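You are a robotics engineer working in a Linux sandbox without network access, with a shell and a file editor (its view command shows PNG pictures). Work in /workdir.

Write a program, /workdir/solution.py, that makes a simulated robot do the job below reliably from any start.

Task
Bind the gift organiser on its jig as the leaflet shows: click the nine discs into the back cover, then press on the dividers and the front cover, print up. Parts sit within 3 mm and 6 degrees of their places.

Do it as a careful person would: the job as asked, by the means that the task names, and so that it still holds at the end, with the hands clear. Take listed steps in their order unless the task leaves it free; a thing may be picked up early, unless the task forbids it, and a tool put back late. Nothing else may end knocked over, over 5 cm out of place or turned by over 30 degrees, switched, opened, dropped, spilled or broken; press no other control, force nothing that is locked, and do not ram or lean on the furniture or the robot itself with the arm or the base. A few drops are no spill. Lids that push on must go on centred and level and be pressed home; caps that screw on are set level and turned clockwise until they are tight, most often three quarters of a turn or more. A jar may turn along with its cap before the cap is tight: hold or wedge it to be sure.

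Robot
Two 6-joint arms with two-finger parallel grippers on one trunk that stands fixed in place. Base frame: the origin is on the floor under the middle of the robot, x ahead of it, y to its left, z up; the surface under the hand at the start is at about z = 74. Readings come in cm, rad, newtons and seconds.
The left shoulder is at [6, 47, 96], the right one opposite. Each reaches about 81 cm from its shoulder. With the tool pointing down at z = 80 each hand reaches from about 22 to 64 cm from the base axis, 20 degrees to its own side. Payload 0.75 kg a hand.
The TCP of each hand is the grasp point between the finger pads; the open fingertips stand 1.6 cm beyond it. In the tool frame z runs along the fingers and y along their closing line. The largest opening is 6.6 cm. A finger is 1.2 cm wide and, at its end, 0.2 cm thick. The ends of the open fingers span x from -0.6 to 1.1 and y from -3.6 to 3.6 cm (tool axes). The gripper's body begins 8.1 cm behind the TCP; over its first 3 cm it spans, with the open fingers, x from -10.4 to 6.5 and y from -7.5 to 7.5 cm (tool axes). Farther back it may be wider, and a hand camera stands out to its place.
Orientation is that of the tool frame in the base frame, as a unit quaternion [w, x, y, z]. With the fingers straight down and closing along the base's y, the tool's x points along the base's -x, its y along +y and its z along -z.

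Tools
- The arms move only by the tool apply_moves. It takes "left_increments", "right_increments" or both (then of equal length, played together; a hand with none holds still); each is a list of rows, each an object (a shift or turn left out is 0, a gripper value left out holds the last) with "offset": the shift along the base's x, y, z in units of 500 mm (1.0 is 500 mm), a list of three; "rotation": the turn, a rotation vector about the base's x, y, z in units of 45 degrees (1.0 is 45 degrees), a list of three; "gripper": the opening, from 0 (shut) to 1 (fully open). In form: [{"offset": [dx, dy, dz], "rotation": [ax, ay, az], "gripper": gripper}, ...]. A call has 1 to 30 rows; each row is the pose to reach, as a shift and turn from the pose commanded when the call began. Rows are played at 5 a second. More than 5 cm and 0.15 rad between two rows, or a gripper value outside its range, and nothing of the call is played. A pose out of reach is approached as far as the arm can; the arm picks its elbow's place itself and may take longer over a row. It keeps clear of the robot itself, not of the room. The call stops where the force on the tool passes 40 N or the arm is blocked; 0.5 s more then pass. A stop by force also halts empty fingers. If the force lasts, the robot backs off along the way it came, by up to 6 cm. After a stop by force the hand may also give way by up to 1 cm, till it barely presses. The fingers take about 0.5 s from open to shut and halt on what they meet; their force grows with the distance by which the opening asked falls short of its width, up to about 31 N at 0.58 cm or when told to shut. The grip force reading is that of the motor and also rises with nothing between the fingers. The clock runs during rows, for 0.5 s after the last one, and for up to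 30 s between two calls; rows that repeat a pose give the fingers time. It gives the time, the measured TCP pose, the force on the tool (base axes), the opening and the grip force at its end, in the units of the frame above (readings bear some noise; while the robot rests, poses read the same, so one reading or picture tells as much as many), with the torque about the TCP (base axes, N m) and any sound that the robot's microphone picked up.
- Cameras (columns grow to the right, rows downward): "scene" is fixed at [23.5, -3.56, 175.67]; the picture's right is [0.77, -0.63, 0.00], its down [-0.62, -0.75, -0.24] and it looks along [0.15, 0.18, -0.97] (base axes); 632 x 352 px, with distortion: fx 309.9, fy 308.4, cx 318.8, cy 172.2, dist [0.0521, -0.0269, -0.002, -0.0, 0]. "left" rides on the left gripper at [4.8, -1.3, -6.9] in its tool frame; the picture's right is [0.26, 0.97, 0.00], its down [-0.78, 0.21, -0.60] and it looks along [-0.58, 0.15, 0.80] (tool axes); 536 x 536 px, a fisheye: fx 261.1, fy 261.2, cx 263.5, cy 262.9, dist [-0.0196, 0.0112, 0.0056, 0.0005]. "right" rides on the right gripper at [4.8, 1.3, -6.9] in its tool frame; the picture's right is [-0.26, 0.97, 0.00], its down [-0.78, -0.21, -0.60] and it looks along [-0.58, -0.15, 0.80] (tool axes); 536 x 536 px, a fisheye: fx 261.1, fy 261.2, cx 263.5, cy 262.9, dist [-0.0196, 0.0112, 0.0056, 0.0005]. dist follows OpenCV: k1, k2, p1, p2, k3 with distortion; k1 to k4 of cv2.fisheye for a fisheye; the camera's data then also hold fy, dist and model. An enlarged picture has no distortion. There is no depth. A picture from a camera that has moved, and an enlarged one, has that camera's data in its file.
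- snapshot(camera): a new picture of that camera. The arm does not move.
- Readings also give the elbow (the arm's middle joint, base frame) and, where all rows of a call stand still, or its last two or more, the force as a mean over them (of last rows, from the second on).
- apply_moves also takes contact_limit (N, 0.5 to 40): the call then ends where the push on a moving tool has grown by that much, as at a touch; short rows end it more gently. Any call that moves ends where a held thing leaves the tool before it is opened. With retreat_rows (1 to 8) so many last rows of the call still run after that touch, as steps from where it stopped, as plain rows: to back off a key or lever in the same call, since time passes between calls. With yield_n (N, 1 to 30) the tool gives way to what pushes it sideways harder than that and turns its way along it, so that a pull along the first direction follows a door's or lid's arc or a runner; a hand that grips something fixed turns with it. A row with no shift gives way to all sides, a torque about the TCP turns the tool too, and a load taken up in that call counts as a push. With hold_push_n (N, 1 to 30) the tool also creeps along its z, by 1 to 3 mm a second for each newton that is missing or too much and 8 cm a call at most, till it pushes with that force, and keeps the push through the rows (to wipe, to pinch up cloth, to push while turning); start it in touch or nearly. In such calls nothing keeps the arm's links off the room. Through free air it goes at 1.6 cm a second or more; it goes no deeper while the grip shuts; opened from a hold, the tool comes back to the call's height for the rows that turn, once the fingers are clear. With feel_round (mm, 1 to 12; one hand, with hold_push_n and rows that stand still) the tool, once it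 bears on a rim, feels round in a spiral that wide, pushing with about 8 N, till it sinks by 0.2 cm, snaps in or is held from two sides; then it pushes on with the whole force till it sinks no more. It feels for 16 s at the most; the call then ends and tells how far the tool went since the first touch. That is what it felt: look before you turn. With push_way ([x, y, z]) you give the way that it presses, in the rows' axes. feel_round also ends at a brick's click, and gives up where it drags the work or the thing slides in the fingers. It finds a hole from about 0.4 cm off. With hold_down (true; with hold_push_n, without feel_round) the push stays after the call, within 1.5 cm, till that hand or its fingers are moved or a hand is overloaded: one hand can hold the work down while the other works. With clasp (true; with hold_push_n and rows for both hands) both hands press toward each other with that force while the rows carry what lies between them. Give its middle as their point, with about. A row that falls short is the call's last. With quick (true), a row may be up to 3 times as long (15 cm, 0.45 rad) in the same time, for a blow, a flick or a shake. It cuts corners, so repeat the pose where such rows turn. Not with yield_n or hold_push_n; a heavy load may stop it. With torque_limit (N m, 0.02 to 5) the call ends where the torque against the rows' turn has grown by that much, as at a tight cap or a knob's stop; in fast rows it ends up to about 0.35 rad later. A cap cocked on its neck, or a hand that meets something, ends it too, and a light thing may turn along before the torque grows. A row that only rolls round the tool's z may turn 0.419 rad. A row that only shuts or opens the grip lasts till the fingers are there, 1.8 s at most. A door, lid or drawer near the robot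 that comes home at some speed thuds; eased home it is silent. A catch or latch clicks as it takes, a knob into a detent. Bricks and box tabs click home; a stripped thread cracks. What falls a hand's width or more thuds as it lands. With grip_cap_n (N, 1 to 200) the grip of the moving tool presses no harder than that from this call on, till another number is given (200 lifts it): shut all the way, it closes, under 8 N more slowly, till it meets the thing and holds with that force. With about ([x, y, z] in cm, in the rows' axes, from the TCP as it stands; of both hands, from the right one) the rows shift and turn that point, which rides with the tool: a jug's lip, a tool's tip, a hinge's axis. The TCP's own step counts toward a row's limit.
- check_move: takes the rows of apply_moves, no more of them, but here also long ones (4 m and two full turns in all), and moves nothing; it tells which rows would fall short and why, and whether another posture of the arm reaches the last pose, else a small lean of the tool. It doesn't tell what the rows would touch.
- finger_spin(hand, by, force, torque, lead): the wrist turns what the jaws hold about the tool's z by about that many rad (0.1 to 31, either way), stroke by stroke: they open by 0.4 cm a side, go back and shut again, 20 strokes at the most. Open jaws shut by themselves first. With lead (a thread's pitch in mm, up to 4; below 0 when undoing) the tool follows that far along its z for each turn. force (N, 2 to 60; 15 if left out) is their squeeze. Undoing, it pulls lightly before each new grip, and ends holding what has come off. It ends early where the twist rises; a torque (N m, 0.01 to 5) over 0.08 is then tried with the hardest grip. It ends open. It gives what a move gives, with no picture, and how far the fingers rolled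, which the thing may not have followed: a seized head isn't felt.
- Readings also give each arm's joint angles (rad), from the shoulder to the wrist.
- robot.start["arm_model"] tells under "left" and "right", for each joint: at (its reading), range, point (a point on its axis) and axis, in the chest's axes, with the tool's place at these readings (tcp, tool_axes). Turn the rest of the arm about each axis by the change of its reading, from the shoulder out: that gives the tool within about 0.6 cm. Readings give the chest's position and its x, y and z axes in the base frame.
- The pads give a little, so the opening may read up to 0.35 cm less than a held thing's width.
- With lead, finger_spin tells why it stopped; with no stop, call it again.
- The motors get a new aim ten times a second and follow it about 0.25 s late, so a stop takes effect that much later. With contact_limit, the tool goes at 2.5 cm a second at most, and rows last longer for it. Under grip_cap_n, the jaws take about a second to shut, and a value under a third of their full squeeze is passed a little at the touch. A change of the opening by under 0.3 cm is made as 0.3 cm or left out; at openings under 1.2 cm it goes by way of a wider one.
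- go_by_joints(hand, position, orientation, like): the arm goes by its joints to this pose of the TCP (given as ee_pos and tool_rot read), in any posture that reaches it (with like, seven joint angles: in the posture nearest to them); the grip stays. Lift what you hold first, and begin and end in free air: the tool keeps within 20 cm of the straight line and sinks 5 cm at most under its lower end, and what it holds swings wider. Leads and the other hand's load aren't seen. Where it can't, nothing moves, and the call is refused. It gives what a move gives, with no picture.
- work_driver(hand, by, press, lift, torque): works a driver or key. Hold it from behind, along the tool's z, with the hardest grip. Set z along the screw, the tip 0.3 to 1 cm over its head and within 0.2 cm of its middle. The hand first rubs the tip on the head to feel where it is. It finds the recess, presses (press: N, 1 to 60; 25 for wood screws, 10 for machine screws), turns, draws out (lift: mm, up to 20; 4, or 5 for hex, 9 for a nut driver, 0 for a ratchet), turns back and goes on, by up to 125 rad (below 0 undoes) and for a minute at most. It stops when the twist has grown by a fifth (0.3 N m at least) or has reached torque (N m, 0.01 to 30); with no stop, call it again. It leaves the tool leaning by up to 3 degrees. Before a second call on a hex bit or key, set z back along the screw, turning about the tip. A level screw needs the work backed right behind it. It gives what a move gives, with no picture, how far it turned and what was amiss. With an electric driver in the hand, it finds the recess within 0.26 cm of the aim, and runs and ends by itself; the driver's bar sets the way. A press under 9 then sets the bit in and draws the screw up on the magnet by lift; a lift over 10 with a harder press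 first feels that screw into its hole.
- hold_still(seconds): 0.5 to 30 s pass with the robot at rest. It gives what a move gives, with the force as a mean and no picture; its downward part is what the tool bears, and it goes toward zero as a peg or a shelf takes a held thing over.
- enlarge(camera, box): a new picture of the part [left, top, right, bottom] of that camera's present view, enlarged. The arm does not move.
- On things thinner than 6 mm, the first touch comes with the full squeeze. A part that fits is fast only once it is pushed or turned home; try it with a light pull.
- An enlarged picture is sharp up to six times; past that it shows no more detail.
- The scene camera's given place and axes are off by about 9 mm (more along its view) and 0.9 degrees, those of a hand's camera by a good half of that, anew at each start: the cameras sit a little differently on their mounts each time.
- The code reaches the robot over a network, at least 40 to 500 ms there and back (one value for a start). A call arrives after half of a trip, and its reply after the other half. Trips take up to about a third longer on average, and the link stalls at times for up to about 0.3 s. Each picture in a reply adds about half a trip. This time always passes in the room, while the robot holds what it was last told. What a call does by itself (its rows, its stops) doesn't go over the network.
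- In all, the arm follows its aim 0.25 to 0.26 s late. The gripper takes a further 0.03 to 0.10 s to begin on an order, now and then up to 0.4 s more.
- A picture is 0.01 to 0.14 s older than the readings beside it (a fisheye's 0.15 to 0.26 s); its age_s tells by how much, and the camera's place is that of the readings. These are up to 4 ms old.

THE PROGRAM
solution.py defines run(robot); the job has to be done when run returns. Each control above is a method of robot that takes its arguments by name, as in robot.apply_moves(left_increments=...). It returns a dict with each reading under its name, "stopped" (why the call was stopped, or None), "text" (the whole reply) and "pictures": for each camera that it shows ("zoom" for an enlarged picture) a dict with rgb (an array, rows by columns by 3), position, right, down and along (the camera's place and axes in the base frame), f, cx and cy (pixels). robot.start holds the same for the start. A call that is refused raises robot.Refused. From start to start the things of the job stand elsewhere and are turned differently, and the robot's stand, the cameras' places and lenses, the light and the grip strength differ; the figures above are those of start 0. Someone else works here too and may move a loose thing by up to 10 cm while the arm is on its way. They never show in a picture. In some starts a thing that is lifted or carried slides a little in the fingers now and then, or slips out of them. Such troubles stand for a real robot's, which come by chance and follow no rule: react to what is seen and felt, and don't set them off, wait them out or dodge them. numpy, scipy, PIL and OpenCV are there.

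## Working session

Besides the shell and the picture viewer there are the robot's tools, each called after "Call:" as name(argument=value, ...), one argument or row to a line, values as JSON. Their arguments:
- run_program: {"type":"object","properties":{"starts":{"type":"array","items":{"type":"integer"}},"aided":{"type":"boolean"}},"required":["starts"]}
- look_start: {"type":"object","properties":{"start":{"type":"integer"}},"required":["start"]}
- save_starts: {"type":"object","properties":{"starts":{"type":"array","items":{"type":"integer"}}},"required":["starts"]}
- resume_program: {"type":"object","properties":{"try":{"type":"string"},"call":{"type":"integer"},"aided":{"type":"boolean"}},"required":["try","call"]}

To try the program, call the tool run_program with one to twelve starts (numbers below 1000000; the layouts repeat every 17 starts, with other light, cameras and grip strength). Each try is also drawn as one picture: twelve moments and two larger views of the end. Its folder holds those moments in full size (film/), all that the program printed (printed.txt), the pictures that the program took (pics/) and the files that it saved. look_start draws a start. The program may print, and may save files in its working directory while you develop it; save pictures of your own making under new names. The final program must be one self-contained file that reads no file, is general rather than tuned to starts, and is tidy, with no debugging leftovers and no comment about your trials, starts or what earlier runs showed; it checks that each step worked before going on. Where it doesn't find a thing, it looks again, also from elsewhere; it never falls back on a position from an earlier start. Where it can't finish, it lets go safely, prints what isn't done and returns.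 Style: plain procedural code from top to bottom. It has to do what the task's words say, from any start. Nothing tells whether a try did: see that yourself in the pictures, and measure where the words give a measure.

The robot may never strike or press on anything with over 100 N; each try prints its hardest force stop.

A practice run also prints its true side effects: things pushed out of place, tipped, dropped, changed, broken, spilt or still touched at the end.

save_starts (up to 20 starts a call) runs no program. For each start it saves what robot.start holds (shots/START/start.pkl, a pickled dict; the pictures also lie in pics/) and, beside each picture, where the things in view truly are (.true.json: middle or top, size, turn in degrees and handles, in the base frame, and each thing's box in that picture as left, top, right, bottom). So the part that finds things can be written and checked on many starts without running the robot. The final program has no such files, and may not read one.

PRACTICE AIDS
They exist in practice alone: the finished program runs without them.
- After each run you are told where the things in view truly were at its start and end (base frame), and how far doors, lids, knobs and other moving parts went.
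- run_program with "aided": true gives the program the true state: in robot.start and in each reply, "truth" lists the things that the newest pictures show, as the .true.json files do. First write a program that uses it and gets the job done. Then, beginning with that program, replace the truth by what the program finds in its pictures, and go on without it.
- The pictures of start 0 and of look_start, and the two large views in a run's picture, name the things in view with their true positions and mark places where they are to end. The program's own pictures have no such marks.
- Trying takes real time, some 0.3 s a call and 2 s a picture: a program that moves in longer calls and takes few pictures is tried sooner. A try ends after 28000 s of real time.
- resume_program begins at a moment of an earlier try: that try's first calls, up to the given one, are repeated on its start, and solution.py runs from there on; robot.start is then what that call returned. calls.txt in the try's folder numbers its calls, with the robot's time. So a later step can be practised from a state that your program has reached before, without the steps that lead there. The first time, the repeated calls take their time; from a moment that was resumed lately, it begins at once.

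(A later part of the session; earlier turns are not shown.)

```bash
cd /workdir/dev && cat vis.py vis2.py devlog.py
```

```text
import numpy as np
import cv2
from scipy.optimize import linear_sum_assignment
from scipy.spatial.transform import Rotation


# ---------------------------------------------------------------- geometry

def turn(vector):
    return Rotation.from_rotvec(np.asarray(vector, float)).as_matrix()


def turn_of(matrix):
    return Rotation.from_matrix(matrix[:3, :3]).as_rotvec()


def rx(degrees):
    return turn([np.radians(degrees), 0, 0])


def ry(degrees):
    return turn([0, np.radians(degrees), 0])


def rz(degrees):
    return turn([0, 0, np.radians(degrees)])


def frame(place=(0, 0, 0), axes=None):
    T = np.eye(4)
    T[:3, 3] = place
    if axes is not None:
        T[:3, :3] = axes
    return T


def inv(T):
    return frame(-T[:3, :3].T @ T[:3, 3], T[:3, :3].T)


def carry(T, points):
    return np.asarray(points, float) @ T[:3, :3].T + T[:3, 3]


def camera_frame(pic):
    axes = np.column_stack([pic['right'], pic['down'], pic['along']])
    return frame(pic['position'], Rotation.from_matrix(axes).as_matrix())


def tool_frame(reply, hand):
    w, x, y, z = reply[hand + '_tool_rot']
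    return frame(reply[hand + '_ee_pos'], Rotation.from_quat([x, y, z, w]).as_matrix())


def pixels(pic, points):
    """Pixels of points given in the camera's own axes."""
    x, y, z = points[..., 0], points[..., 1], points[..., 2]
    model = pic.get('model')
    if model == 'fisheye':
        k = pic['dist']
        r = np.maximum(np.hypot(x, y), 1e-9)
        a = np.arctan2(r, z)
        a2 = a * a
        s = a * (1 + a2 * (k[0] + a2 * (k[1] + a2 * (k[2] + a2 * k[3])))) / r
        s = np.where(a < 1.3, s, 1e3)
        x, y = x * s, y * s
    else:
        z = np.maximum(z, 1e-3)
        x, y = x / z, y / z
        if pic.get('dist') is not None:
            k1, k2, p1, p2, k3 = pic['dist']
            r2 = np.minimum(x * x + y * y, 2.0)
            s = 1 + r2 * (k1 + r2 * (k2 + r2 * k3))
            x, y = (x * s + 2 * p1 * x * y + p2 * (r2 + 2 * x * x),
                    y * s + p1 * (r2 + 2 * y * y) + 2 * p2 * x * y)
    return np.stack([pic['cx'] + pic['f'] * x, pic['cy'] + pic.get('fy', pic['f']) * y], -1)


def in_view(pic, uv, margin=2):
    h, w = pic['rgb'].shape[:2]
    ok = (uv[..., 0] > margin) & (uv[..., 0] < w - 1 - margin) & (uv[..., 1] > margin) & (uv[..., 1] < h - 1 - margin)
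    if pic.get('model') == 'fisheye':
        ok &= np.hypot(uv[..., 0] - pic['cx'], uv[..., 1] - pic['cy']) < 1.06 * pic['f'] - margin
    return ok


def colours(pic, uv):
    """Red, green and blue at these pixels, and how golden they are whatever the light."""
    if 'float' not in pic:
        rgb = np.asarray(pic['rgb'], np.float32)
        pic['float'] = np.dstack([rgb, 700 * (rgb[..., 1] - rgb[..., 2]) / (rgb.sum(2) + 40)])
    flat = uv.reshape(-1, uv.shape[-2], 2).astype(np.float32)
    out = cv2.remap(pic['float'], flat, None, cv2.INTER_LINEAR, borderMode=cv2.BORDER_REPLICATE)
    return out.reshape(uv.shape[:-1] + (4,))


# ---------------------------------------------------------------- fitting outlines to a picture

RED, GREEN, BLUE, GOLD = np.eye(4)
BRIGHT = 0.58 * (RED + GREEN + BLUE)
WOOD = 0.8 * RED - 0.5 * BLUE
ANY = np.zeros(4)


def edge(a, b, side, contrast=BRIGHT, step=0.25):
    """Rows of point, direction, side and the change of colour expected toward that side."""
    a, b = np.asarray(a, float), np.asarray(b, float)
    length = np.linalg.norm(b - a)
    n = max(1, int(round(length / step)))
    points = a + np.outer((np.arange(n) + 0.5) / n, b - a)
    return np.hstack([points, np.tile(np.r_[(b - a) / length, side, contrast], (n, 1))])


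def edge_profiles(pic, T, model, reach):
    """For each model point: its pixel, the outline's normal there, and the edge strength along that normal."""
    P = carry(T, model[:, :3])
    uv = pixels(pic, P)
    along = pixels(pic, P + 0.01 * model[:, 3:6] @ T[:3, :3].T) - uv
    along /= np.maximum(np.linalg.norm(along, axis=1, keepdims=True), 1e-9)
    normal = along[:, ::-1] * [1, -1]
    side = pixels(pic, P + 0.01 * model[:, 6:9] @ T[:3, :3].T) - uv
    normal *= np.where((side * normal).sum(1) < 0, -1, 1)[:, None]
    s = np.arange(-2 * int(reach) - 4, 2 * int(reach) + 5) / 2
    grid = uv[:, None] + s[None, :, None] * normal[:, None]
    profile = sum(colours(pic, grid + k * along[:, None]) for k in (-1.5, -0.5, 0.5, 1.5)) / 4
    change = (profile[:, 4:] + profile[:, 3:-1] - profile[:, 1:-3] - profile[:, :-4]) / 2
    strength = np.where(model[:, 9:].any(1)[:, None], np.einsum('nsc,nc->ns', change, model[:, 9:]),
                        np.linalg.norm(change[..., :3], axis=2))
    strength = np.where(in_view(pic, grid[:, 2:-2]), strength, 0)
    if 'hidden' in pic:
        at = np.clip(np.round(grid[:, 2:-2]).astype(int), 0, np.array(pic['hidden'].shape[::-1]) - 1)
        strength = np.where(pic['hidden'][at[..., 1], at[..., 0]], 0, strength)
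    return uv, normal, s[2:-2], strength


def find_edges(pic, T, model, reach, least=12):
    uv, normal, s, strength = edge_profiles(pic, T, model, reach)
    mid = strength[:, 1:-1]
    peak = (mid >= strength[:, :-2]) & (mid > strength[:, 2:]) & (strength[:, :-2] > 0) & (strength[:, 2:] > 0)
    score = np.where(peak & (mid > least), np.sqrt(np.maximum(mid, 0)) * np.exp(-(s[1:-1] / reach) ** 2), 0)
    i, n = score.argmax(1) + 1, np.arange(len(model))
    a, b, c = strength[n, i - 1], strength[n, i], strength[n, i + 1]
    shift = s[i] + 0.25 * (a - c) / np.minimum(a - 2 * b + c, -1e-6)
    weight = np.where(score.max(1) > 0, np.clip(b / 50, 0.2, 1), 0)
    return uv, normal, np.where(weight > 0, shift, 0), weight


def fit_outline(views, model, T0, spread, reaches, pivot=(0, 0, 0), start=None):
    """Refine a thing's pose T so that its outline meets the edges in views, a list of (picture, camera from world).

    spread: how far T0 may be off (degrees about, then cm along, the thing's axes at pivot). Returns the pose and,
    for each view and point, whether an edge lies on it."""
    P = frame(pivot)
    sigma = np.r_[np.radians(spread[:3]), spread[3:]]
    T = T0 if start is None else start
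    for reach in reaches:
        M = model(T) if callable(model) else model
        D = inv(T0 @ P) @ T @ P
        x = np.r_[turn_of(D), D[:3, 3]]
        rows, shifts, weights = [], [], []
        for pic, C in views:
            uv, normal, shift, weight = find_edges(pic, C @ T, M, reach)
            J = np.empty((len(M), 6))
            for k, d in enumerate(np.eye(6) * 1e-4):
                nudged = C @ T @ P @ frame(d[3:], turn(d[:3])) @ inv(P)
                J[:, k] = ((pixels(pic, carry(nudged, M[:, :3])) - uv) * normal).sum(1) / 1e-4
            rows.append(np.where(weight[:, None] > 0, J, 0))
            shifts.append(shift)
            weights.append(weight)
        J, shift, weight = np.vstack(rows), np.concatenate(shifts), np.concatenate(weights)
        d = np.zeros(6)
        for width in np.geomspace(reach, max(reach / 6, 0.5), 8):
            w = weight / (1 + ((shift - J @ d) / width) ** 2) ** 2 / max(width, 1.0) ** 2
            d = np.linalg.solve(J.T @ (w[:, None] * J) + np.diag(sigma ** -2.0), J.T @ (w * shift) - x / sigma ** 2)
        T = T @ P @ frame(d[3:], turn(d[:3])) @ inv(P)
    return T, ((weight > 0) & (np.abs(shift - J @ d) < 1.0)).reshape(len(views), -1)


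def best_shift(pic, T, model, shifts, gap=2.0):
    """The shift of the model (in its own axes) at which its outline shows the most contrast, and that contrast."""
    _, normal, _, _ = edge_profiles(pic, T, model, 1)
    signed = model[:, 9:].any(1)
    scores = []
    for part in np.array_split(shifts, 1 + len(shifts) * len(model) // 200000):
        uv = pixels(pic, carry(T, model[None, :, :3] + part[:, None]))
        change = colours(pic, uv + gap * normal) - colours(pic, uv - gap * normal)
        strength = np.where(signed, np.einsum('snc,nc->sn', change, model[:, 9:]), np.linalg.norm(change[..., :3], axis=2))
        scores.append(np.where(in_view(pic, uv), np.tanh(strength / 50), 0).mean(1))
    scores = np.concatenate(scores)
    return shifts[scores.argmax()], scores.max()


def contrast_at(pic, T, model, normal, moves, pivot, gap):
    """How much contrast the outline shows after each of these moves (turn about pivot, then shift; its own axes)."""
    turned = np.einsum('sij,nj->sni', turn(moves[:, :3]), model[:, :3] - pivot) + (pivot + moves[:, None, 3:])
    uv = pixels(pic, carry(T, turned))
    change = colours(pic, uv + gap * normal) - colours(pic, uv - gap * normal)
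    strength = np.where(model[:, 9:].any(1), np.einsum('snc,nc->sn', change, model[:, 9:]), np.linalg.norm(change[..., :3], axis=2))
    return np.where(in_view(pic, uv), np.tanh(strength / 50), 0).mean(1)


def search_pose(pic, T, model, spread, pivot, count=2400):
    """The pose near T at which the outline shows the most contrast: the best of many tries breed the next ones."""
    rng = np.random.default_rng(0)
    pivot = np.asarray(pivot, float)
    sigma = np.r_[np.radians(spread[:3]), spread[3:]]
    _, normal, _, _ = edge_profiles(pic, T, model, 1)
    moves = rng.normal(size=(3 * count, 6)) * sigma
    for n, gap in enumerate((5, 4, 3, 2.5, 2, 1.5)):
        scores = contrast_at(pic, T, model, normal, moves, pivot, gap) - 0.004 * ((moves / sigma) ** 2).sum(1)
        best = moves[np.argsort(-scores)[:count // 40]]
        young = best[rng.integers(len(best), size=count)] + rng.normal(size=(count, 6)) * sigma * 0.35 * 0.7 ** n
        moves = np.vstack([best, young])
    return T @ frame(pivot + best[0, 3:], turn(best[0, :3])) @ frame(-pivot), scores.max()


def lattice(*axes):
    return np.stack(np.meshgrid(*axes, indexing='ij'), -1).reshape(-1, len(axes))


def span(half, step):
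    n = int(round(half / step))
    return np.arange(-n, n + 1) * step


# ---------------------------------------------------------------- the fingers

def finger_outline(width):
    parts = []
    for s in (-1, 1):
        front, back = np.array([0.82, s * (width / 2 + 0.166), 1.6]), np.array([-0.157, s * width / 2, 1.6])
        up_front, up_back = np.array([0.204, s * 0.419, -1]), np.array([-0.348, s * 0.091, -1])
        parts += [edge(back + [0.15, 0, 0], back + [0.85, 0, 0], (0, 0, 1), step=0.07),
                  edge(front + 0.2 * up_front, front + 2.2 * up_front, (0, 0, 1), step=0.14),
                  edge(back + 0.2 * up_back, back + 2.7 * up_back, (0, 0, 1), step=0.16)]
    return np.vstack(parts)


def fit_fingers(pic, nominal, width):
    """Where the tool truly is in the camera's axes, from the outline of its open fingers."""
    model = finger_outline(width)
    shift, _ = best_shift(pic, nominal, model, lattice(span(1.5, 0.15), span(1.35, 0.15), span(1.5, 0.3)), gap=3)
    T, on = fit_outline([(pic, np.eye(4))], model, nominal, [0.15, 0.15, 0.15, 0.6, 0.6, 0.6], [6, 4, 3, 2],
                        pivot=inv(nominal)[:3, 3], start=nominal @ frame(shift))
    return T, on.mean()


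# ---------------------------------------------------------------- discs and their holder
# A disc's frame has x along its axis. The holder's has its origin on its top, and x along the discs' axes.

RADIUS = 1.6
HALF_THICK = 0.35
SEATS = [np.array([7.0 * i, 5.2 * j, 0.7]) for j in (-1, 0, 1) for i in (-1, 0, 1)]


def disc_outline(centre, eye, lowest, step=0.2):
    """The outline of an upright disc as seen from eye, without what lies under the height lowest."""
    rounding = 0.25
    ray = (centre - eye) / np.linalg.norm(centre - eye)
    e1 = np.cross(ray, [1, 0, 0])
    e1 /= np.linalg.norm(e1)
    angles = np.linspace(0, 2 * np.pi, 240)[:, None]
    out = np.cos(angles) * e1 + np.sin(angles) * np.cross(ray, e1)
    for _ in range(3):
        radial = out * [0, 1, 1]
        radial /= np.maximum(np.linalg.norm(radial, axis=1, keepdims=True), 1e-9)
        P = centre + (RADIUS - rounding) * radial + (HALF_THICK - rounding) * np.sign(out) * [1, 0, 0] + rounding * out
        rays = (P - eye) / np.linalg.norm(P - eye, axis=1, keepdims=True)
        out = out - (out * rays).sum(1, keepdims=True) * rays
        out /= np.linalg.norm(out, axis=1, keepdims=True)
    flat = np.diff(P, axis=0)
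    flat -= np.outer(flat @ ray, ray)
    way = np.r_[0, np.cumsum(np.linalg.norm(flat, axis=1))]
    at = np.arange(step / 2, way[-1], step)
    P, out = (np.column_stack([np.interp(at, way, a[:, k]) for k in range(3)]) for a in (P, out))
    along = np.cross(out, P - eye)
    along /= np.linalg.norm(along, axis=1, keepdims=True)
    return np.hstack([P, along, out, np.tile(-GOLD, (len(P), 1))])[P[:, 2] > lowest]


def slot_outline(x, y):
    parts = [edge((x + s * 0.39, y - 1.45, 0), (x + s * 0.39, y + 1.45, 0), (s, 0, 0), RED, 0.35) for s in (-1, 1)]
    parts += [edge((x - 0.27, y + s * 1.6, 0), (x + 0.27, y + s * 1.6, 0), (0, s, 0), RED, 0.18) for s in (-1, 1)]
    return np.vstack(parts)


def holder_outline(eye, full):
    """The holder's rim, with discs in the seats listed in full and the other slots empty."""
    parts = [disc_outline(seat, eye, 0.2, 0.45) if k in full else slot_outline(*seat[:2]) for k, seat in enumerate(SEATS)]
    corners = np.array([[10, 8, 0], [-10, 8, 0], [-10, -8, 0], [10, -8, 0], [10, 8, 0]], float)
    for a, b in zip(corners[:-1], corners[1:]):
        inward = np.cross([0, 0, 1], b - a) / np.linalg.norm(b - a)
        side_shows = (eye - a) @ inward < 0
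        parts.append(edge(a, b, inward, BRIGHT if side_shows else WOOD, 0.3))
    return np.vstack(parts)


# ---------------------------------------------------------------- the jig
# Its frame: the origin in the middle pocket, on the wood; x along the spine, y away from the cover, z up.

PITCH = 2.54
SPINE = -0.45
POCKETS = [np.array([k * PITCH, 0, 0.6]) for k in range(-4, 5)]


def jig_outline(eye, seated, bare=True):
    """The jig with discs in the pockets listed in seated; with bare, the back cover's edges too."""
    parts = [edge((-13.4, 2.74, 0), (13.4, 2.74, 0), (0, -1, 0), WOOD, 0.5)]
    for k, centre in enumerate(POCKETS):
        x = centre[0]
        if k in seated:
            disc = disc_outline(centre, eye, 0.3, 0.3)
            ground = disc[:, 1] + (disc[:, 1] - eye[1]) * disc[:, 2] / (eye[2] - disc[:, 2])
            parts.append(disc[ground > SPINE + 0.2])
        else:
            parts.append(edge((x - 0.25, 1.6, 0), (x + 0.25, 1.6, 0), (0, 1, 0), RED, 0.17))
            for s in (-1, 1):
                parts.append(edge((x + s * 0.395, -0.2, 0), (x + s * 0.395, 1.45, 0), (s, 0, 0), RED, 0.27))
                parts.append(edge((x + s * 0.14, -1.19, 0.12), (x + s * 0.3, -1.19, 0.12), (0, 1, 0), RED))
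        if k < 8 and bare:
            parts.append(edge((x + 0.6, SPINE, 0.12), (x + 1.94, SPINE, 0.12), (0, 1, 0), GREEN, 0.45))
    for s in (-1, 1):
        parts.append(edge((s * 13.69, 2.4, 0), (s * 13.69, -4, 0), (-s, 0, 0), WOOD, 0.45))
        if bare:
            parts.append(edge((s * 12.09, -1, 0.1), (s * 12.09, -19, 0.1), (s, 0, 0), GREEN, 0.6))
    return np.vstack(parts)


def jig_far_outline():
    """The jig's sides and the fence opposite the pockets."""
    parts = [edge((s * 13.69, -4, 0), (s * 13.69, -18.5, 0), (-s, 0, 0), WOOD, 0.45) for s in (-1, 1)]
    return np.vstack(parts + [edge((-11.5, -20.85, 1.83), (11.5, -20.85, 1.83), (0, 1, 0), RED, 0.45),
                              edge((-11.5, -19.55, 1.3), (11.5, -19.55, 1.3), (0, -1, 0), BRIGHT, 0.7)])


# ---------------------------------------------------------------- searching the table

CELL = 0.4


def table_map(pic, C, xs, ys, z):
    """The table from above, as how warm and how red each cell is."""
    cells = lattice(xs, ys, [z]).reshape(len(xs), len(ys), 3)
    uv = pixels(pic, carry(C, cells))
    r, g, b, _ = np.moveaxis(colours(pic, uv), -1, 0)
    tint = np.dstack([r - b, r - g]) / (r + g + b + 30)[..., None]
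    seen = in_view(pic, uv) & (r + g + b > 170)
    tint[~seen] = np.percentile(tint[seen], 30, axis=0) if seen.any() else 0
    return np.minimum(tint, 0.35).astype(np.float32)


def search_table(pic, C, pattern, z, from_y):
    """The pose on the table at which a pattern of boxes (x, y, half sizes, tint) matches best, and how well."""
    offsets = span(np.linalg.norm(np.abs(pattern[0][:2]) + pattern[0][2:4]), CELL)
    xs, ys = np.arange(25 + offsets[0], 65 - offsets[0], CELL), np.arange(from_y + offsets[0], 55 - offsets[0], CELL)
    tint = table_map(pic, C, xs, ys, z)
    best = (-1, None)
    for yaw in span(40, 4):
        local = lattice(offsets, offsets) @ rz(yaw)[:2, :2]
        template = np.zeros((len(local), 2), np.float32)
        mask = np.zeros((len(local), 2), np.float32)
        for box in pattern:
            inside = (np.abs(local - box[:2]) < box[2:4]).all(1)
            template[inside], mask[inside] = box[4:], 1
        shape = (len(offsets), len(offsets), 2)
        match = cv2.matchTemplate(tint, template.reshape(shape), cv2.TM_CCOEFF_NORMED, mask=mask.reshape(shape))
        match = np.where(np.isfinite(match) & (match <= 1), match, 0)
        i, j = np.unravel_index(match.argmax(), match.shape)
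        if match[i, j] > best[0]:
            best = (match[i, j], frame([xs[i] - offsets[0], ys[j] - offsets[0], z], rz(yaw)))
    return best[1], best[0]


JIG_PATTERN = [(0, -9.7, 16, 14.5, 0.04, 0.02), (0, -9.7, 13.7, 12.5, 0.2, 0.09), (0, -9.95, 12.1, 9.5, 0.33, 0.33)]
HOLDER_PATTERN = [(0, 0, 12.5, 10.5, 0.04, 0.02), (0, 0, 10, 8, 0.18, 0.07)]


# ---------------------------------------------------------------- the sheets
# A sheet's frame: the origin in the middle of its spine; x along the spine, the sheet toward -y, its print toward z.

ORDER = ['green', 'yellow', 'pink', 'purple', 'blue', 'floral']
SLOT_PITCH = 3.0


def sheet_size(name):
    """Half the length of the spine, and the width without the tab."""
    return (12.05, 19.0) if name == 'floral' else (11.75, 18.0)


def tab_start(name):
    """Where a sheet's tab begins. The tabs step along the free edge in the order of binding."""
    return -11.4 + 4.56 * ORDER.index(name)


def fore_edge(name):
    """The pieces of the edge opposite the spine, as from x, to x and y."""
    half, width = sheet_size(name)
    if name not in ORDER[:5]:
        return [(0.5 - half, half - 0.5, -width)]
    tab = tab_start(name)
    pieces = [(0.5 - half, tab - 0.3, -width), (tab + 0.5, tab + 4.1, -width - 1), (tab + 4.9, half - 0.5, -width)]
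    return [p for p in pieces if p[1] > p[0]]


def box_outline(left, right, near, far, contrast, step):
    """A rectangle on a sheet's face, with the change of colour expected toward its inside."""
    parts = [edge((x, near - 0.4, 0.1), (x, far + 0.4, 0.1), (s, 0, 0), contrast, step) for x, s in ((left, 1), (right, -1))]
    parts += [edge((left + 0.4, y, 0.1), (right - 0.4, y, 0.1), (0, s, 0), contrast, step) for y, s in ((near, -1), (far, 1))]
    return np.vstack(parts)


def label_outline(name, step):
    return box_outline(*((-2.55, 3.8, -4.33, -15.6) if name == 'floral' else (-1.5, 2.55, -4.1, -14.65)), BRIGHT, step)


def face_outline(name, step=0.35):
    """A sheet seen from its printed side: its edges and its label, and on the cover the border of the print."""
    half, width = sheet_size(name)
    if name == 'floral':
        parts = [box_outline(-half, half, 0, -width, BRIGHT, step),
                 box_outline(0.37 - half, half - 0.37, -1.32, 0.37 - width, -BRIGHT, step)]
    else:
        parts = [edge((0.5 - half, 0, 0.1), (half - 0.5, 0, 0.1), (0, 1, 0), ANY, step)]
        parts += [edge((a, y, 0.1), (b, y, 0.1), (0, 1, 0), ANY, step) for a, b, y in fore_edge(name)]
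        parts += [edge((s * half, -0.5, 0.1), (s * half, 0.5 - width, 0.1), (1, 0, 0), ANY, step) for s in (-1, 1)]
    return np.vstack(parts + [label_outline(name, step / 2)])


def rim_outline(name, slot, eye, far_end):
    """The cut edges of a sheet that stands in a slot of the sorter, seen from beside and above it."""
    half, width = sheet_size(name)
    middle = -slot * SLOT_PITCH
    toward = np.sign(eye[2] - middle)
    parts = []
    for z, contrast in ((middle - 0.1 * toward, ANY), (middle + 0.1 * toward, BRIGHT)):
        parts.append(edge((-half, -4, z), (-half, 0.5 - width, z), (0, 0, -toward), contrast, 0.5))
        parts += [edge((a, y, z), (b, y, z), (0, 0, -toward), contrast, 0.7) for a, b, y in fore_edge(name)]
    if far_end:
        parts.append(edge((half, -4, middle), (half, 0.5 - width, middle), (1, 0, 0), ANY, 0.7))
    return np.vstack(parts)

import pickle
np.set_printoptions(precision=2, suppress=True, linewidth=170)
LOGF=open('log.txt','w'); NCALL=[0]
def P(*a): print(*a,file=LOGF,flush=True)
CALLS=[]
def LOG(hand,steps,grip,options,r,asked,moved):
    CALLS.append((hand,asked,moved,r[hand+'_contact_force']))
    extra=[l for l in r['text'].split('\n') if not l.startswith(('clock','left','right','chest','truth'))]
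    P('  ',r['clock'],hand[0],np.array(steps[-1])[:3],len(steps),'' if grip is None else 'g%.1f'%np.atleast_1d(grip)[-1],options or '','p',np.array(r[hand+'_ee_pos']),'F',r[hand+'_contact_force'],'w',r[hand+'_width'],r[hand+'_gripper_force'],' | '.join(extra)[:300])
def vec(T): return np.r_[np.degrees(turn_of(T)),T[:3,3]]
SAVED={}
def save(name,obj):
    n=SAVED[name]=SAVED.get(name,-1)+1
    strip=lambda o: {k:v for k,v in o.items() if k!='float'} if isinstance(o,dict) else o
    pickle.dump(tuple(map(strip,obj)) if isinstance(obj,tuple) else obj,open('%s%d.pkl'%(name,n),'wb'))
def save_state(name='state'): save(name,{k:v for k,v in state.items() if k not in('robot','reply')})
def truth(pat,r=None):
    r=r or state['robot'].snapshot(camera='scene')
    return [t for t in r.get('truth',[]) if any(p in t['name'] for p in pat.split('|'))]
def ptruth(pat,r=None):
    if "truth" not in state["robot"].start: return
    for t in truth(pat,r): P('   T',t['name'],t.get('centre'),t.get('yaw'),t.get('tilt'),t.get('foot_top_z'))
def zoom_at(cam,pic,C,p,half):
    u,v=pixels(pic,carry(C,p)); return state['robot'].enlarge(camera=cam,box=[int(u-half),int(v-half),int(u+half),int(v+half)])
```

Call:
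run_program(
  starts=[8,3],
  aided=true,
)

```text
start 8: the program ran to its end; ended at 891 s after 544 calls; force stops 0; side effects: none; picture: runs/027_start8/film.png
truly, at the start (base frame, cm): gold binding disc middle [31.9, 38.4, 76.3], turned -85.0 degrees; gold binding disc middle [32.3, 33.2, 76.3], turned -85.0 degrees; gold binding disc middle [32.7, 28.0, 76.3], turned -85.0 degrees; gold binding disc middle [38.8, 39.0, 76.3], turned -85.0 degrees; gold binding disc middle [39.3, 33.8, 76.3], turned -85.0 degrees; gold binding disc middle [39.7, 28.6, 76.3], turned -85.0 degrees; gold binding disc middle [45.8, 39.5, 76.3], turned -85.0 degrees; gold binding disc middle [46.2, 34.4, 76.3], turned -85.0 degrees; gold binding disc middle [46.7, 29.2, 76.3], turned -85.0 degrees; green budget divider middle [39.4, -19.9, 84.7], turned 90.0 degrees; yellow gifts divider middle [39.4, -10.9, 84.7], turned 90.0 degrees; pink cards divider middle [39.4, -22.9, 84.7], turned 90.0 degrees; purple party divider middle [39.4, -13.9, 84.7], turned 90.0 degrees; blue menu divider middle [39.4, -16.9, 84.7], turned 90.0 degrees; floral front cover middle [39.4, -26.0, 84.7], turned -90.0 degrees; red check back cover middle [39.4, 7.8, 76.7], turned -90.0 degrees
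truly, at the end (base frame, cm): gold binding disc middle [44.5, 17.8, 77.2], turned -90.0 degrees; gold binding disc middle [36.9, 17.8, 77.2], turned -90.0 degrees; gold binding disc middle [29.2, 17.8, 77.2], turned -91.0 degrees; gold binding disc middle [47.0, 17.8, 77.2], turned -90.0 degrees; gold binding disc middle [39.4, 17.8, 77.2], turned -90.0 degrees; gold binding disc middle [31.8, 17.8, 77.2], turned -90.0 degrees; gold binding disc middle [49.6, 17.8, 77.2], turned -90.0 degrees; gold binding disc middle [41.9, 17.8, 77.2], turned -90.0 degrees; gold binding disc middle [34.3, 17.8, 77.2], turned -90.0 degrees; green budget divider middle [39.4, 7.8, 76.8], turned -90.0 degrees; yellow gifts divider middle [39.4, 7.8, 77.0], turned -90.0 degrees; pink cards divider middle [39.3, 7.8, 77.2], turned -90.0 degrees; purple party divider middle [39.4, 7.8, 77.4], turned -90.0 degrees; blue menu divider middle [39.5, 7.8, 77.5], turned -90.0 degrees; floral front cover middle [39.4, 7.8, 77.7], turned -90.0 degrees; red check back cover middle [39.4, 7.8, 76.7], turned -90.0 degrees
Done: nine discs, five dividers and the front cover clicked home.

start 3: the program ran to its end; ended at 1154 s after 628 calls; force stops 5, the hardest at 44 N; side effects: none; picture: runs/027_start3/film.png
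truly, at the start (base frame, cm): gold binding disc middle [43.4, 39.5, 76.3], turned -87.0 degrees; gold binding disc middle [43.7, 34.3, 76.3], turned -87.0 degrees; gold binding disc middle [44.0, 29.1, 76.3], turned -87.0 degrees; gold binding disc middle [50.3, 39.9, 76.3], turned -87.0 degrees; gold binding disc middle [50.6, 34.7, 76.3], turned -87.0 degrees; gold binding disc middle [50.9, 29.5, 76.3], turned -87.0 degrees; gold binding disc middle [57.3, 40.3, 76.3], turned -87.0 degrees; gold binding disc middle [57.6, 35.1, 76.3], turned -87.0 degrees; gold binding disc middle [57.9, 29.9, 76.3], turned -87.0 degrees; green budget divider middle [50.4, -20.8, 84.7], turned 81.0 degrees; yellow gifts divider middle [51.8, -11.9, 84.7], turned 81.0 degrees; pink cards divider middle [50.0, -23.8, 84.7], turned 81.0 degrees; purple party divider middle [51.4, -14.9, 84.7], turned 81.0 degrees; blue menu divider middle [50.9, -17.8, 84.7], turned 81.0 degrees; floral front cover middle [49.5, -26.8, 84.7], turned -99.0 degrees; disc holder middle [50.6, 34.7, 74.8], turned -87.0 degrees
truly, at the end (base frame, cm): gold binding disc middle [54.4, 18.0, 77.2], turned -90.0 degrees; gold binding disc middle [46.8, 18.0, 77.2], turned -90.0 degrees; gold binding disc middle [39.2, 17.9, 77.2], turned -89.0 degrees; gold binding disc middle [57.0, 18.0, 77.2], turned -90.0 degrees; gold binding disc middle [49.4, 18.0, 77.2], turned -90.0 degrees; gold binding disc middle [41.7, 17.9, 77.2], turned -91.0 degrees; gold binding disc middle [59.5, 18.0, 77.2], turned -90.0 degrees; gold binding disc middle [51.9, 18.0, 77.2], turned -90.0 degrees; gold binding disc middle [44.3, 18.0, 77.2], turned -90.0 degrees; green budget divider middle [49.4, 8.0, 76.8],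 turned -90.0 degrees; yellow gifts divider middle [49.4, 8.0, 77.0], turned -90.0 degrees; pink cards divider middle [49.3, 8.0, 77.2], turned -90.0 degrees; purple party divider middle [49.4, 8.0, 77.4], turned -90.0 degrees; blue menu divider middle [49.4, 8.0, 77.5], turned -90.0 degrees; floral front cover middle [49.4, 8.0, 77.7], turned -90.0 degrees; red check back cover middle [49.4, 8.0, 76.7], turned -90.0 degrees
Done: nine discs, five dividers and the front cover clicked home.
```

View /workdir/runs/027_start8/film.png

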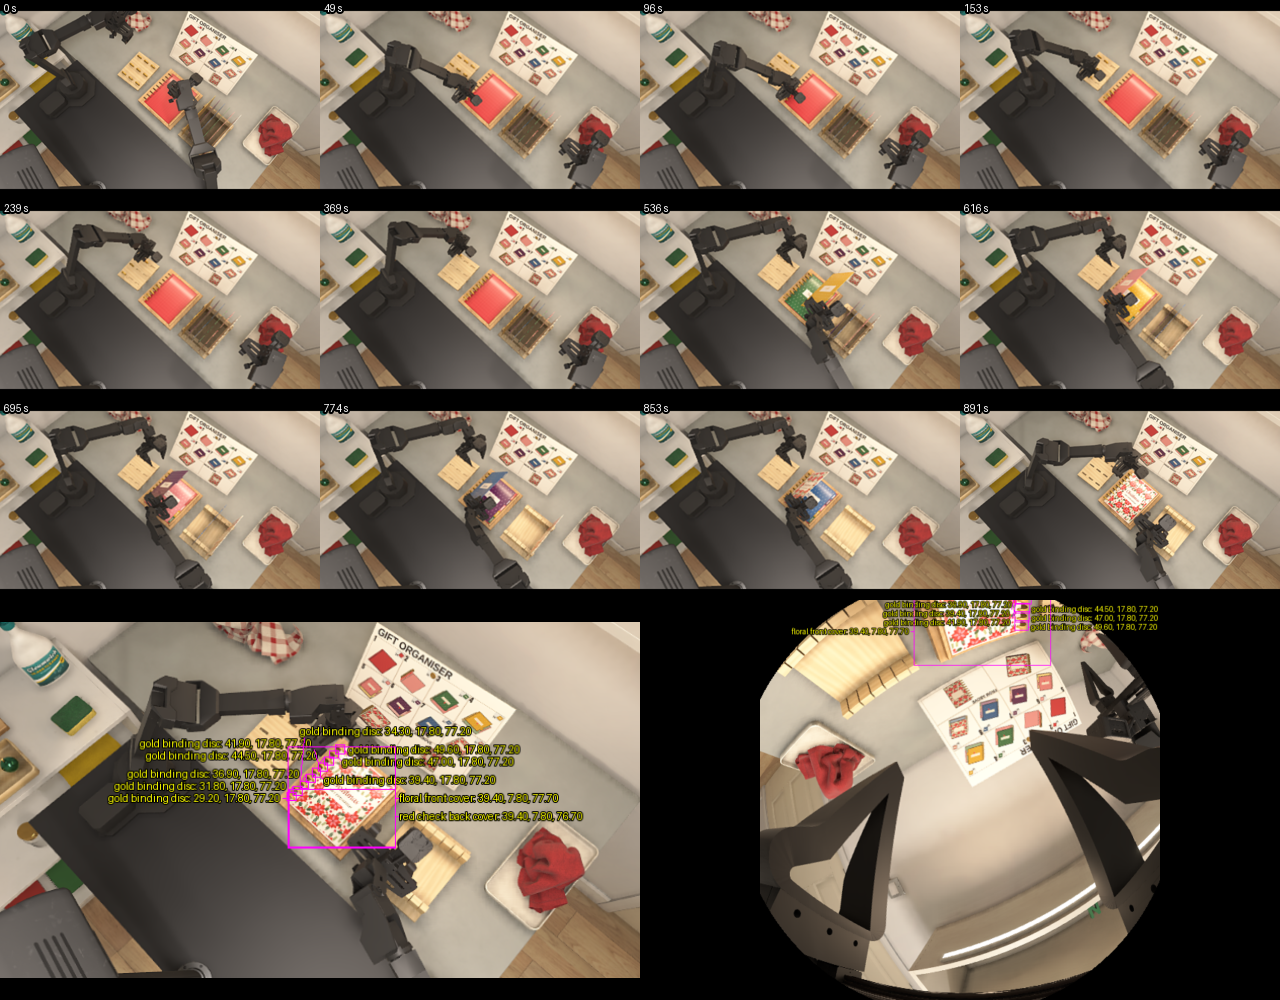

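```bash
cd /workdir/dev && cat lg.sh && grep -n "stop\|STOP" ../runs/027_start3/log.txt | cut -c1-260 | head; grep "===" ../runs/027_start3/log.txt;  grep "===" ../runs/027_start8/log.txt
```

```text
#!/bin/bash
# compact log: lg.sh run_start [grep pattern]
sed -E 's/  +/ /g; s/([0-9]\.[0-9]{2})[0-9]+/\1/g' /workdir/runs/$1/log.txt | cut -c1-190 | grep -E "${2:-.}"
368:   441.3 l [ 0.06  0.06 -0.  ] 3   p [60.02 17.47 85.14] F [-12.8, 7.2, 1.1] w 0.55 32.1 stops so far: 1, the hardest at 40 N | stopped in row 2 (left hand): the force on the tool passed its limit at 40 N (the readings are from after the stop); the command
369:   443.0 l [-0.51  0.3  -3.08] 4   p [59.59 17.54 84.05] F [-22.7, 11.7, 7.2] w 0.55 32.1 stops so far: 1, the hardest at 40 N
370:   444.6 l [-0.06  0.24 -0.02] 3   p [59.74 17.62 85.49] F [-23.8, 11.1, 11.1] w 0.55 32.4 stops so far: 1, the hardest at 40 N
371:   446.1 l [-0.19  0.18 -0.02] 3   p [59.36 17.97 84.13] F [-7.6, 3.8, 8.5] w 0.55 31.6 stops so far: 1, the hardest at 40 N
372:   447.6 l [ 0.17 -0.22  0.01] 3   p [59.7  17.74 85.18] F [-9.7, 4.8, 12.4] w 0.55 31.9 stops so far: 1, the hardest at 40 N
377:   449.7 l [ 0.03 -0.26 -4.47] 7   p [59.69 17.76 84.84] F [-27.6, 14.7, 9.6] w 0.55 31.6 stops so far: 1, the hardest at 40 N
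378:   451.2 l [ 0.05 -0.23  0.02] 3   p [59.6  17.64 84.04] F [-8.7, 3.2, 9.9] w 0.55 31.9 stops so far: 1, the hardest at 40 N
379:   452.8 l [ 0.14 -0.18  0.02] 3   p [59.65 17.43 83.96] F [-7.5, 4.9, 9.4] w 0.55 32.0 stops so far: 1, the hardest at 40 N
380:   454.3 l [0.12 0.01 0.  ] 3   p [59.97 17.21 85.31] F [-24.9, 14.1, 11.1] w 0.55 32.0 stops so far: 1, the hardest at 40 N
381:   455.9 l [-0.19  0.24 -0.03] 3   p [59.47 17.66 83.34] F [-5.9, 3.0, 8.4] w 0.55 32.0 stops so far: 1, the hardest at 40 N
=== DISC 0 28.0
=== DISC 1 68.8
=== DISC 2 111.6
=== DISC 3 172.9
=== DISC 4 215.0
=== DISC 5 259.2
=== DISC 6 311.5
=== DISC 7 362.2
=== DISC 8 414.3
===== green 497.1
===== yellow 621.2
===== pink 706.1
===== purple 785.2
===== blue 868.3
===== floral 952.6
=== DISC 0 24.7
=== DISC 1 66.7
=== DISC 2 102.8
=== DISC 3 138.0
=== DISC 4 178.2
=== DISC 5 231.7
=== DISC 6 274.1
=== DISC 7 316.4
=== DISC 8 353.8
===== green 398.4
===== yellow 508.5
===== pink 583.9
===== purple 658.5
===== blue 734.4
===== floral 808.5
```

```bash
cd /workdir/dev && ./lg.sh 027_start3 | awk '/=== DISC 8/,/===== green/' | cut -c1-150; grep -n "stopped in" ../runs/027_start3/log.txt | cut -c1-200; ls -la --time-style=full-iso ../runs/027_start8/log.txt ../runs/027_start3/log.txt ../runs/027_start3/jig0.pkl ../runs/027_start8/jig0.pkl
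```

```text
=== DISC 8 414.3
 417.0 l [-0.2 22.78 -1.43] 9 g2.2 p [56.83 39.94 83.6 ] F [19.2, -2.0, -3.4] w 2.25 0.2 
holder [ 0.46 -1.44 3.42 50.44 34.72 75.39] 0.74 0.67 1.0
 419.9 l [-0.08 0.22 -4.22] 6 p [57.05 40.19 81.47] F [-9.9, 0.8, 3.4] w 2.25 0.0 
 421.9 l [-0.18 -0.06 -1.89] 5 p [57.08 40.23 80.06] F [3.6, 0.4, 4.7] w 2.25 0.0 
holder [ 0.32 -1.62 3.52 50.35 34.95 75.35] 0.56 0.58 0.95
 424.5 l [-0.04 0.31 -1.51] 5 p [57. 40.34 78.45] F [0.3, -0.9, 3.9] w 2.25 0.1 
 426.1 l [ 0.03 0.1 -0.6 ] 3 p [57.04 40.43 77.67] F [4.2, 0.4, 3.6] w 2.25 0.1 
grasp [-0.17 0.05 -0.47 0.02 0.01 0.18]
 427.6 l [0. 0. 0.] 2 g0.0 p [57.02 40.45 77.62] F [4.9, -1.0, 6.2] w 0.55 32.3 
 429.6 l [ 0.85 -0.13 4.66] 5 p [57. 40.52 79.74] F [-1.4, 0.5, -8.3] w 0.55 32.1 
 430.9 l [ 0.04 -0.04 4.11] 2 p [57.21 40.48 83.85] F [-1.5, -0.2, -7.5] w 0.55 31.9 
 433.4 l [ 1.78 -23.07 -1.46] 9 p [59.52 18.89 84.42] F [-15.9, 7.7, 1.7] w 0.55 31.7 
 434.6 l [-0.1 -1.45 -1.68] 4 p [59.57 18.39 85.06] F [-16.5, 8.4, 4.7] w 0.55 31.6 
 436.1 l [-0.15 -0.95 -3.22] 5 p [59.32 17.7 82.91] F [-1.8, 2.3, 6.5] w 0.55 32.1 
jig [-0.51 -0.42 -0.48 49.52 17.42 76.72] 0.47 109
 => [49.48 17.4 76.79] skew [3.18 0.19 2.11]
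held [-0. 0. -0.02 0.02 -0.42 0.06] 0.63
hover [-0.3 0.04 3.78]
 438.4 l [ 0.45 0.02 -1.88] 5 p [59.46 17.5 82.95] F [-7.3, 3.0, 8.7] w 0.55 32.0 
 439.9 l [ 0.14 0.17 -0.01] 3 p [59.54 17.59 82.96] F [-31.5, 16.4, 6.8] w 0.55 31.7 
 441.3 l [ 0.06 0.06 -0. ] 3 p [60.02 17.47 85.14] F [-12.8, 7.2, 1.1] w 0.55 32.1 stops so far: 1, the hardest at 40 N | stopped in row 2 (left hand)
 443.0 l [-0.51 0.3 -3.08] 4 p [59.59 17.54 84.05] F [-22.7, 11.7, 7.2] w 0.55 32.1 stops so far: 1, the hardest at 40 N
 444.6 l [-0.06 0.24 -0.02] 3 p [59.74 17.62 85.49] F [-23.8, 11.1, 11.1] w 0.55 32.4 stops so far: 1, the hardest at 40 N
 446.1 l [-0.19 0.18 -0.02] 3 p [59.36 17.97 84.13] F [-7.6, 3.8, 8.5] w 0.55 31.6 stops so far: 1, the hardest at 40 N
 447.6 l [ 0.17 -0.22 0.01] 3 p [59.7 17.74 85.18] F [-9.7, 4.8, 12.4] w 0.55 31.9 stops so far: 1, the hardest at 40 N
jig [ 0.21 0.06 -0.26 49.6 17.28 76.89] 0.53 123
 => [49.61 17.2 76.89] skew [2.97 0.13 2.37]
held [-0. -0. -0.02 0.02 -0.42 0.05] 0.78
hover [-0.05 0.27 5.94]
 449.7 l [ 0.03 -0.26 -4.47] 7 p [59.69 17.76 84.84] F [-27.6, 14.7, 9.6] w 0.55 31.6 stops so far: 1, the hardest at 40 N
 451.2 l [ 0.05 -0.23 0.02] 3 p [59.6 17.64 84.04] F [-8.7, 3.2, 9.9] w 0.55 31.9 stops so far: 1, the hardest at 40 N
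 452.8 l [ 0.14 -0.18 0.02] 3 p [59.65 17.43 83.96] F [-7.5, 4.9, 9.4] w 0.55 32.0 stops so far: 1, the hardest at 40 N
 454.3 l [0.12 0.01 0. ] 3 p [59.97 17.21 85.31] F [-24.9, 14.1, 11.1] w 0.55 32.0 stops so far: 1, the hardest at 40 N
 455.9 l [-0.19 0.24 -0.03] 3 p [59.47 17.66 83.34] F [-5.9, 3.0, 8.4] w 0.55 32.0 stops so far: 1, the hardest at 40 N
 457.4 l [ 0.23 -0.27 0.02] 3 p [59.78 17.43 84.12] F [-24.8, 14.2, 7.9] w 0.55 31.9 stops so far: 1, the hardest at 40 N
jig [ 0.06 -0.03 0.07 49.54 17.25 76.83] 0.48 111
 => [49.53 17.26 76.84] skew [2.91 0.16 2.3 ]
held [ 0. -0.01 -0.01 0.02 -0.42 0.05] 0.81
hover [ 0.11 -0.09 4.93]
 459.7 l [-0.16 0.16 -3.34] 6 p [59.73 17.53 83.3 ] F [-16.3, 10.2, 8.9] w 0.55 31.9 stops so far: 1, the hardest at 40 N
 461.2 l [-0.13 -0. -0. ] 3 p [59.53 17.6 83. ] F [-27.0, 15.8, 7.0] w 0.55 31.8 stops so far: 1, the hardest at 40 N
 462.7 l [ 0.19 -0.1 0.01] 3 p [59.78 17.37 84.09] F [-14.3, 7.2, 0.3] w 0.55 31.9 stops so far: 2, the hardest at 40 N | stopped in row 3 (left hand)
 464.2 l [-0.14 0.21 -0.02] 3 p [59.48 17.63 82.91] F [-1.6, 0.9, -2.5] w 0.55 32.6 stops so far: 2, the hardest at 40 N
 465.7 l [ 0.14 -0.14 0.01] 3 p [59.89 17.35 84.71] F [-13.7, 7.6, 1.5] w 0.55 32.0 stops so far: 2, the hardest at 40 N
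 467.3 l [-0.21 0.26 -0.03] 3 p [59.66 17.7 83.92] F [-6.2, 4.0, -0.2] w 0.55 31.9 stops so far: 2, the hardest at 40 N
 468.8 l [ 0.05 -0.18 0.01] 3 p [59.62 17.63 83.91] F [-5.5, 4.0, 0.8] w 0.55 31.6 stops so far: 2, the hardest at 40 N
jig [ 0.1 0.1 -0.02 49.54 17.28 76.87] 0.48 113
 => [49.55 17.27 76.85] skew [2.81 0.06 2.32]
held [-0. -0.01 -0.01 0.01 -0.4 0.12] 0.78
hover [-0.08 0.11 4.78]
 471.1 l [ 0.01 -0.01 -3.91] 6 p [60.04 17.38 84.57] F [-9.2, 5.3, 9.7] w 0.55 31.8 stops so far: 2, the hardest at 40 N
 472.7 l [-0.34 0.14 -0.03] 3 p [59.69 17.54 84.65] F [-8.7, 4.3, 10.0] w 0.55 32.1 stops so far: 2, the hardest at 40 N
 477.5 l [ 0.34 -0.21 -2.58] 19 p [59.42 17.78 79.03] F [11.9, -5.6, 1.8] w 0.55 32.2 stops so far: 2, the hardest at 40 N
 479.4 l [-0.29 0.06 -2.15] 5 p [59.5 17.73 78.87] F [-23.2, 13.7, 14.0] w 0.55 32.0 heard: snap | stops so far: 2, the hardest at 40 N
at [-0.2 0.21 -0.26]
 481.2 l [ 0. 0. -0.35] 4 p [59.52 17.73 78.86] F [-18.0, 10.1, 16.3] w 0.55 32.2 stops so far: 2, the hardest at 40 N
 482.9 l [ 0. 0. -0.35] 4 p [59.53 17.72 78.85] F [-21.2, 11.4, 19.6] w 0.55 31.8 stops so far: 2, the hardest at 40 N
 484.6 l [ 0. 0. -0.35] 4 p [59.56 17.72 78.83] F [-5.6, 3.8, 25.0] w 0.55 31.8 stops so far: 2, the hardest at 40 N
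 486.4 l [ 0. 0. -0.35] 4 p [59.57 17.72 78.82] F [-2.0, 2.1, 27.1] w 0.55 31.8 stops so far: 2, the hardest at 40 N
 488.1 l [ 0. 0. -0.35] 4 p [59.58 17.71 78.81] F [-10.7, 7.7, 30.0] w 0.55 31.8 stops so far: 2, the hardest at 40 N
 489.9 l [ 0. 0. -0.35] 4 p [59.59 17.71 78.8 ] F [-18.7, 11.2, 31.9] w 0.55 32.1 stops so far: 2, the hardest at 40 N
 491.2 l [ 0. 0. -0.35] 4 p [59.55 17.67 79.02] F [-26.8, 13.6, 0.2] w 0.55 32.5 stops so far: 3, the hardest at 44 N | stopped in row 2 (left hand): 
 492.6 l [0. 0. 0.3] 2 p [59.55 17.67 78.9 ] F [-5.2, 2.9, -0.6] w 0.55 31.9 stops so far: 3, the hardest at 44 N
end [-0.15 0.15 -0.23]
 493.9 l [0. 0. 0.] 2 g1.5 p [59.53 17.69 78.73] F [23.4, -12.8, 1.9] w 1.53 0.2 stops so far: 3, the hardest at 44 N
 495.8 l [-0.22 0. 1.42] 5 p [59.78 17.6 81.5 ] F [16.5, -8.5, -1.3] w 1.53 0.1 stops so far: 4, the hardest at 44 N | stopped in row 5 (left hand): t
 497.1 l [-0.27 -0.03 1.74] 2 p [60.28 17.3 86.17] F [-11.5, 6.5, 10.2] w 1.53 0.1 stops so far: 4, the hardest at 44 N
===== green 497.1
368:   441.3 l [ 0.06  0.06 -0.  ] 3   p [60.02 17.47 85.14] F [-12.8, 7.2, 1.1] w 0.55 32.1 stops so far: 1, the hardest at 40 N | stopped in row 2 (left hand): the force on the tool passed its limit
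389:   462.7 l [ 0.19 -0.1   0.01] 3   p [59.78 17.37 84.09] F [-14.3, 7.2, 0.3] w 0.55 31.9 stops so far: 2, the hardest at 40 N | stopped in row 3 (left hand): the force on the tool passed its limit
409:   491.2 l [ 0.    0.   -0.35] 4   p [59.55 17.67 79.02] F [-26.8, 13.6, 0.2] w 0.55 32.5 stops so far: 3, the hardest at 44 N | stopped in row 2 (left hand): the force on the tool passed its limi
413:   495.8 l [-0.22  0.    1.42] 5   p [59.78 17.6  81.5 ] F [16.5, -8.5, -1.3] w 1.53 0.1 stops so far: 4, the hardest at 44 N | stopped in row 5 (left hand): the force on the tool passed its limit
416:   498.8 l [-8.96  2.92 17.47] 9 g6.6  p [57.89 18.08 82.51] F [-23.9, 12.1, 0.2] w 6.59 0.0 stops so far: 5, the hardest at 44 N | stopped in row 4 (left hand): the force on the tool passed its l
-rw-r--r-- 1 agent agent 863223 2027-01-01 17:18:12.954727120 +0000 ../runs/027_start3/jig0.pkl
-rw-r--r-- 1 agent agent  78803 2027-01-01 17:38:48.275151700 +0000 ../runs/027_start3/log.txt
-rw-r--r-- 1 agent agent 863223 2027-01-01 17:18:11.462148579 +0000 ../runs/027_start8/jig0.pkl
-rw-r--r-- 1 agent agent  57465 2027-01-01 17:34:13.069153073 +0000 ../runs/027_start8/log.txt
```

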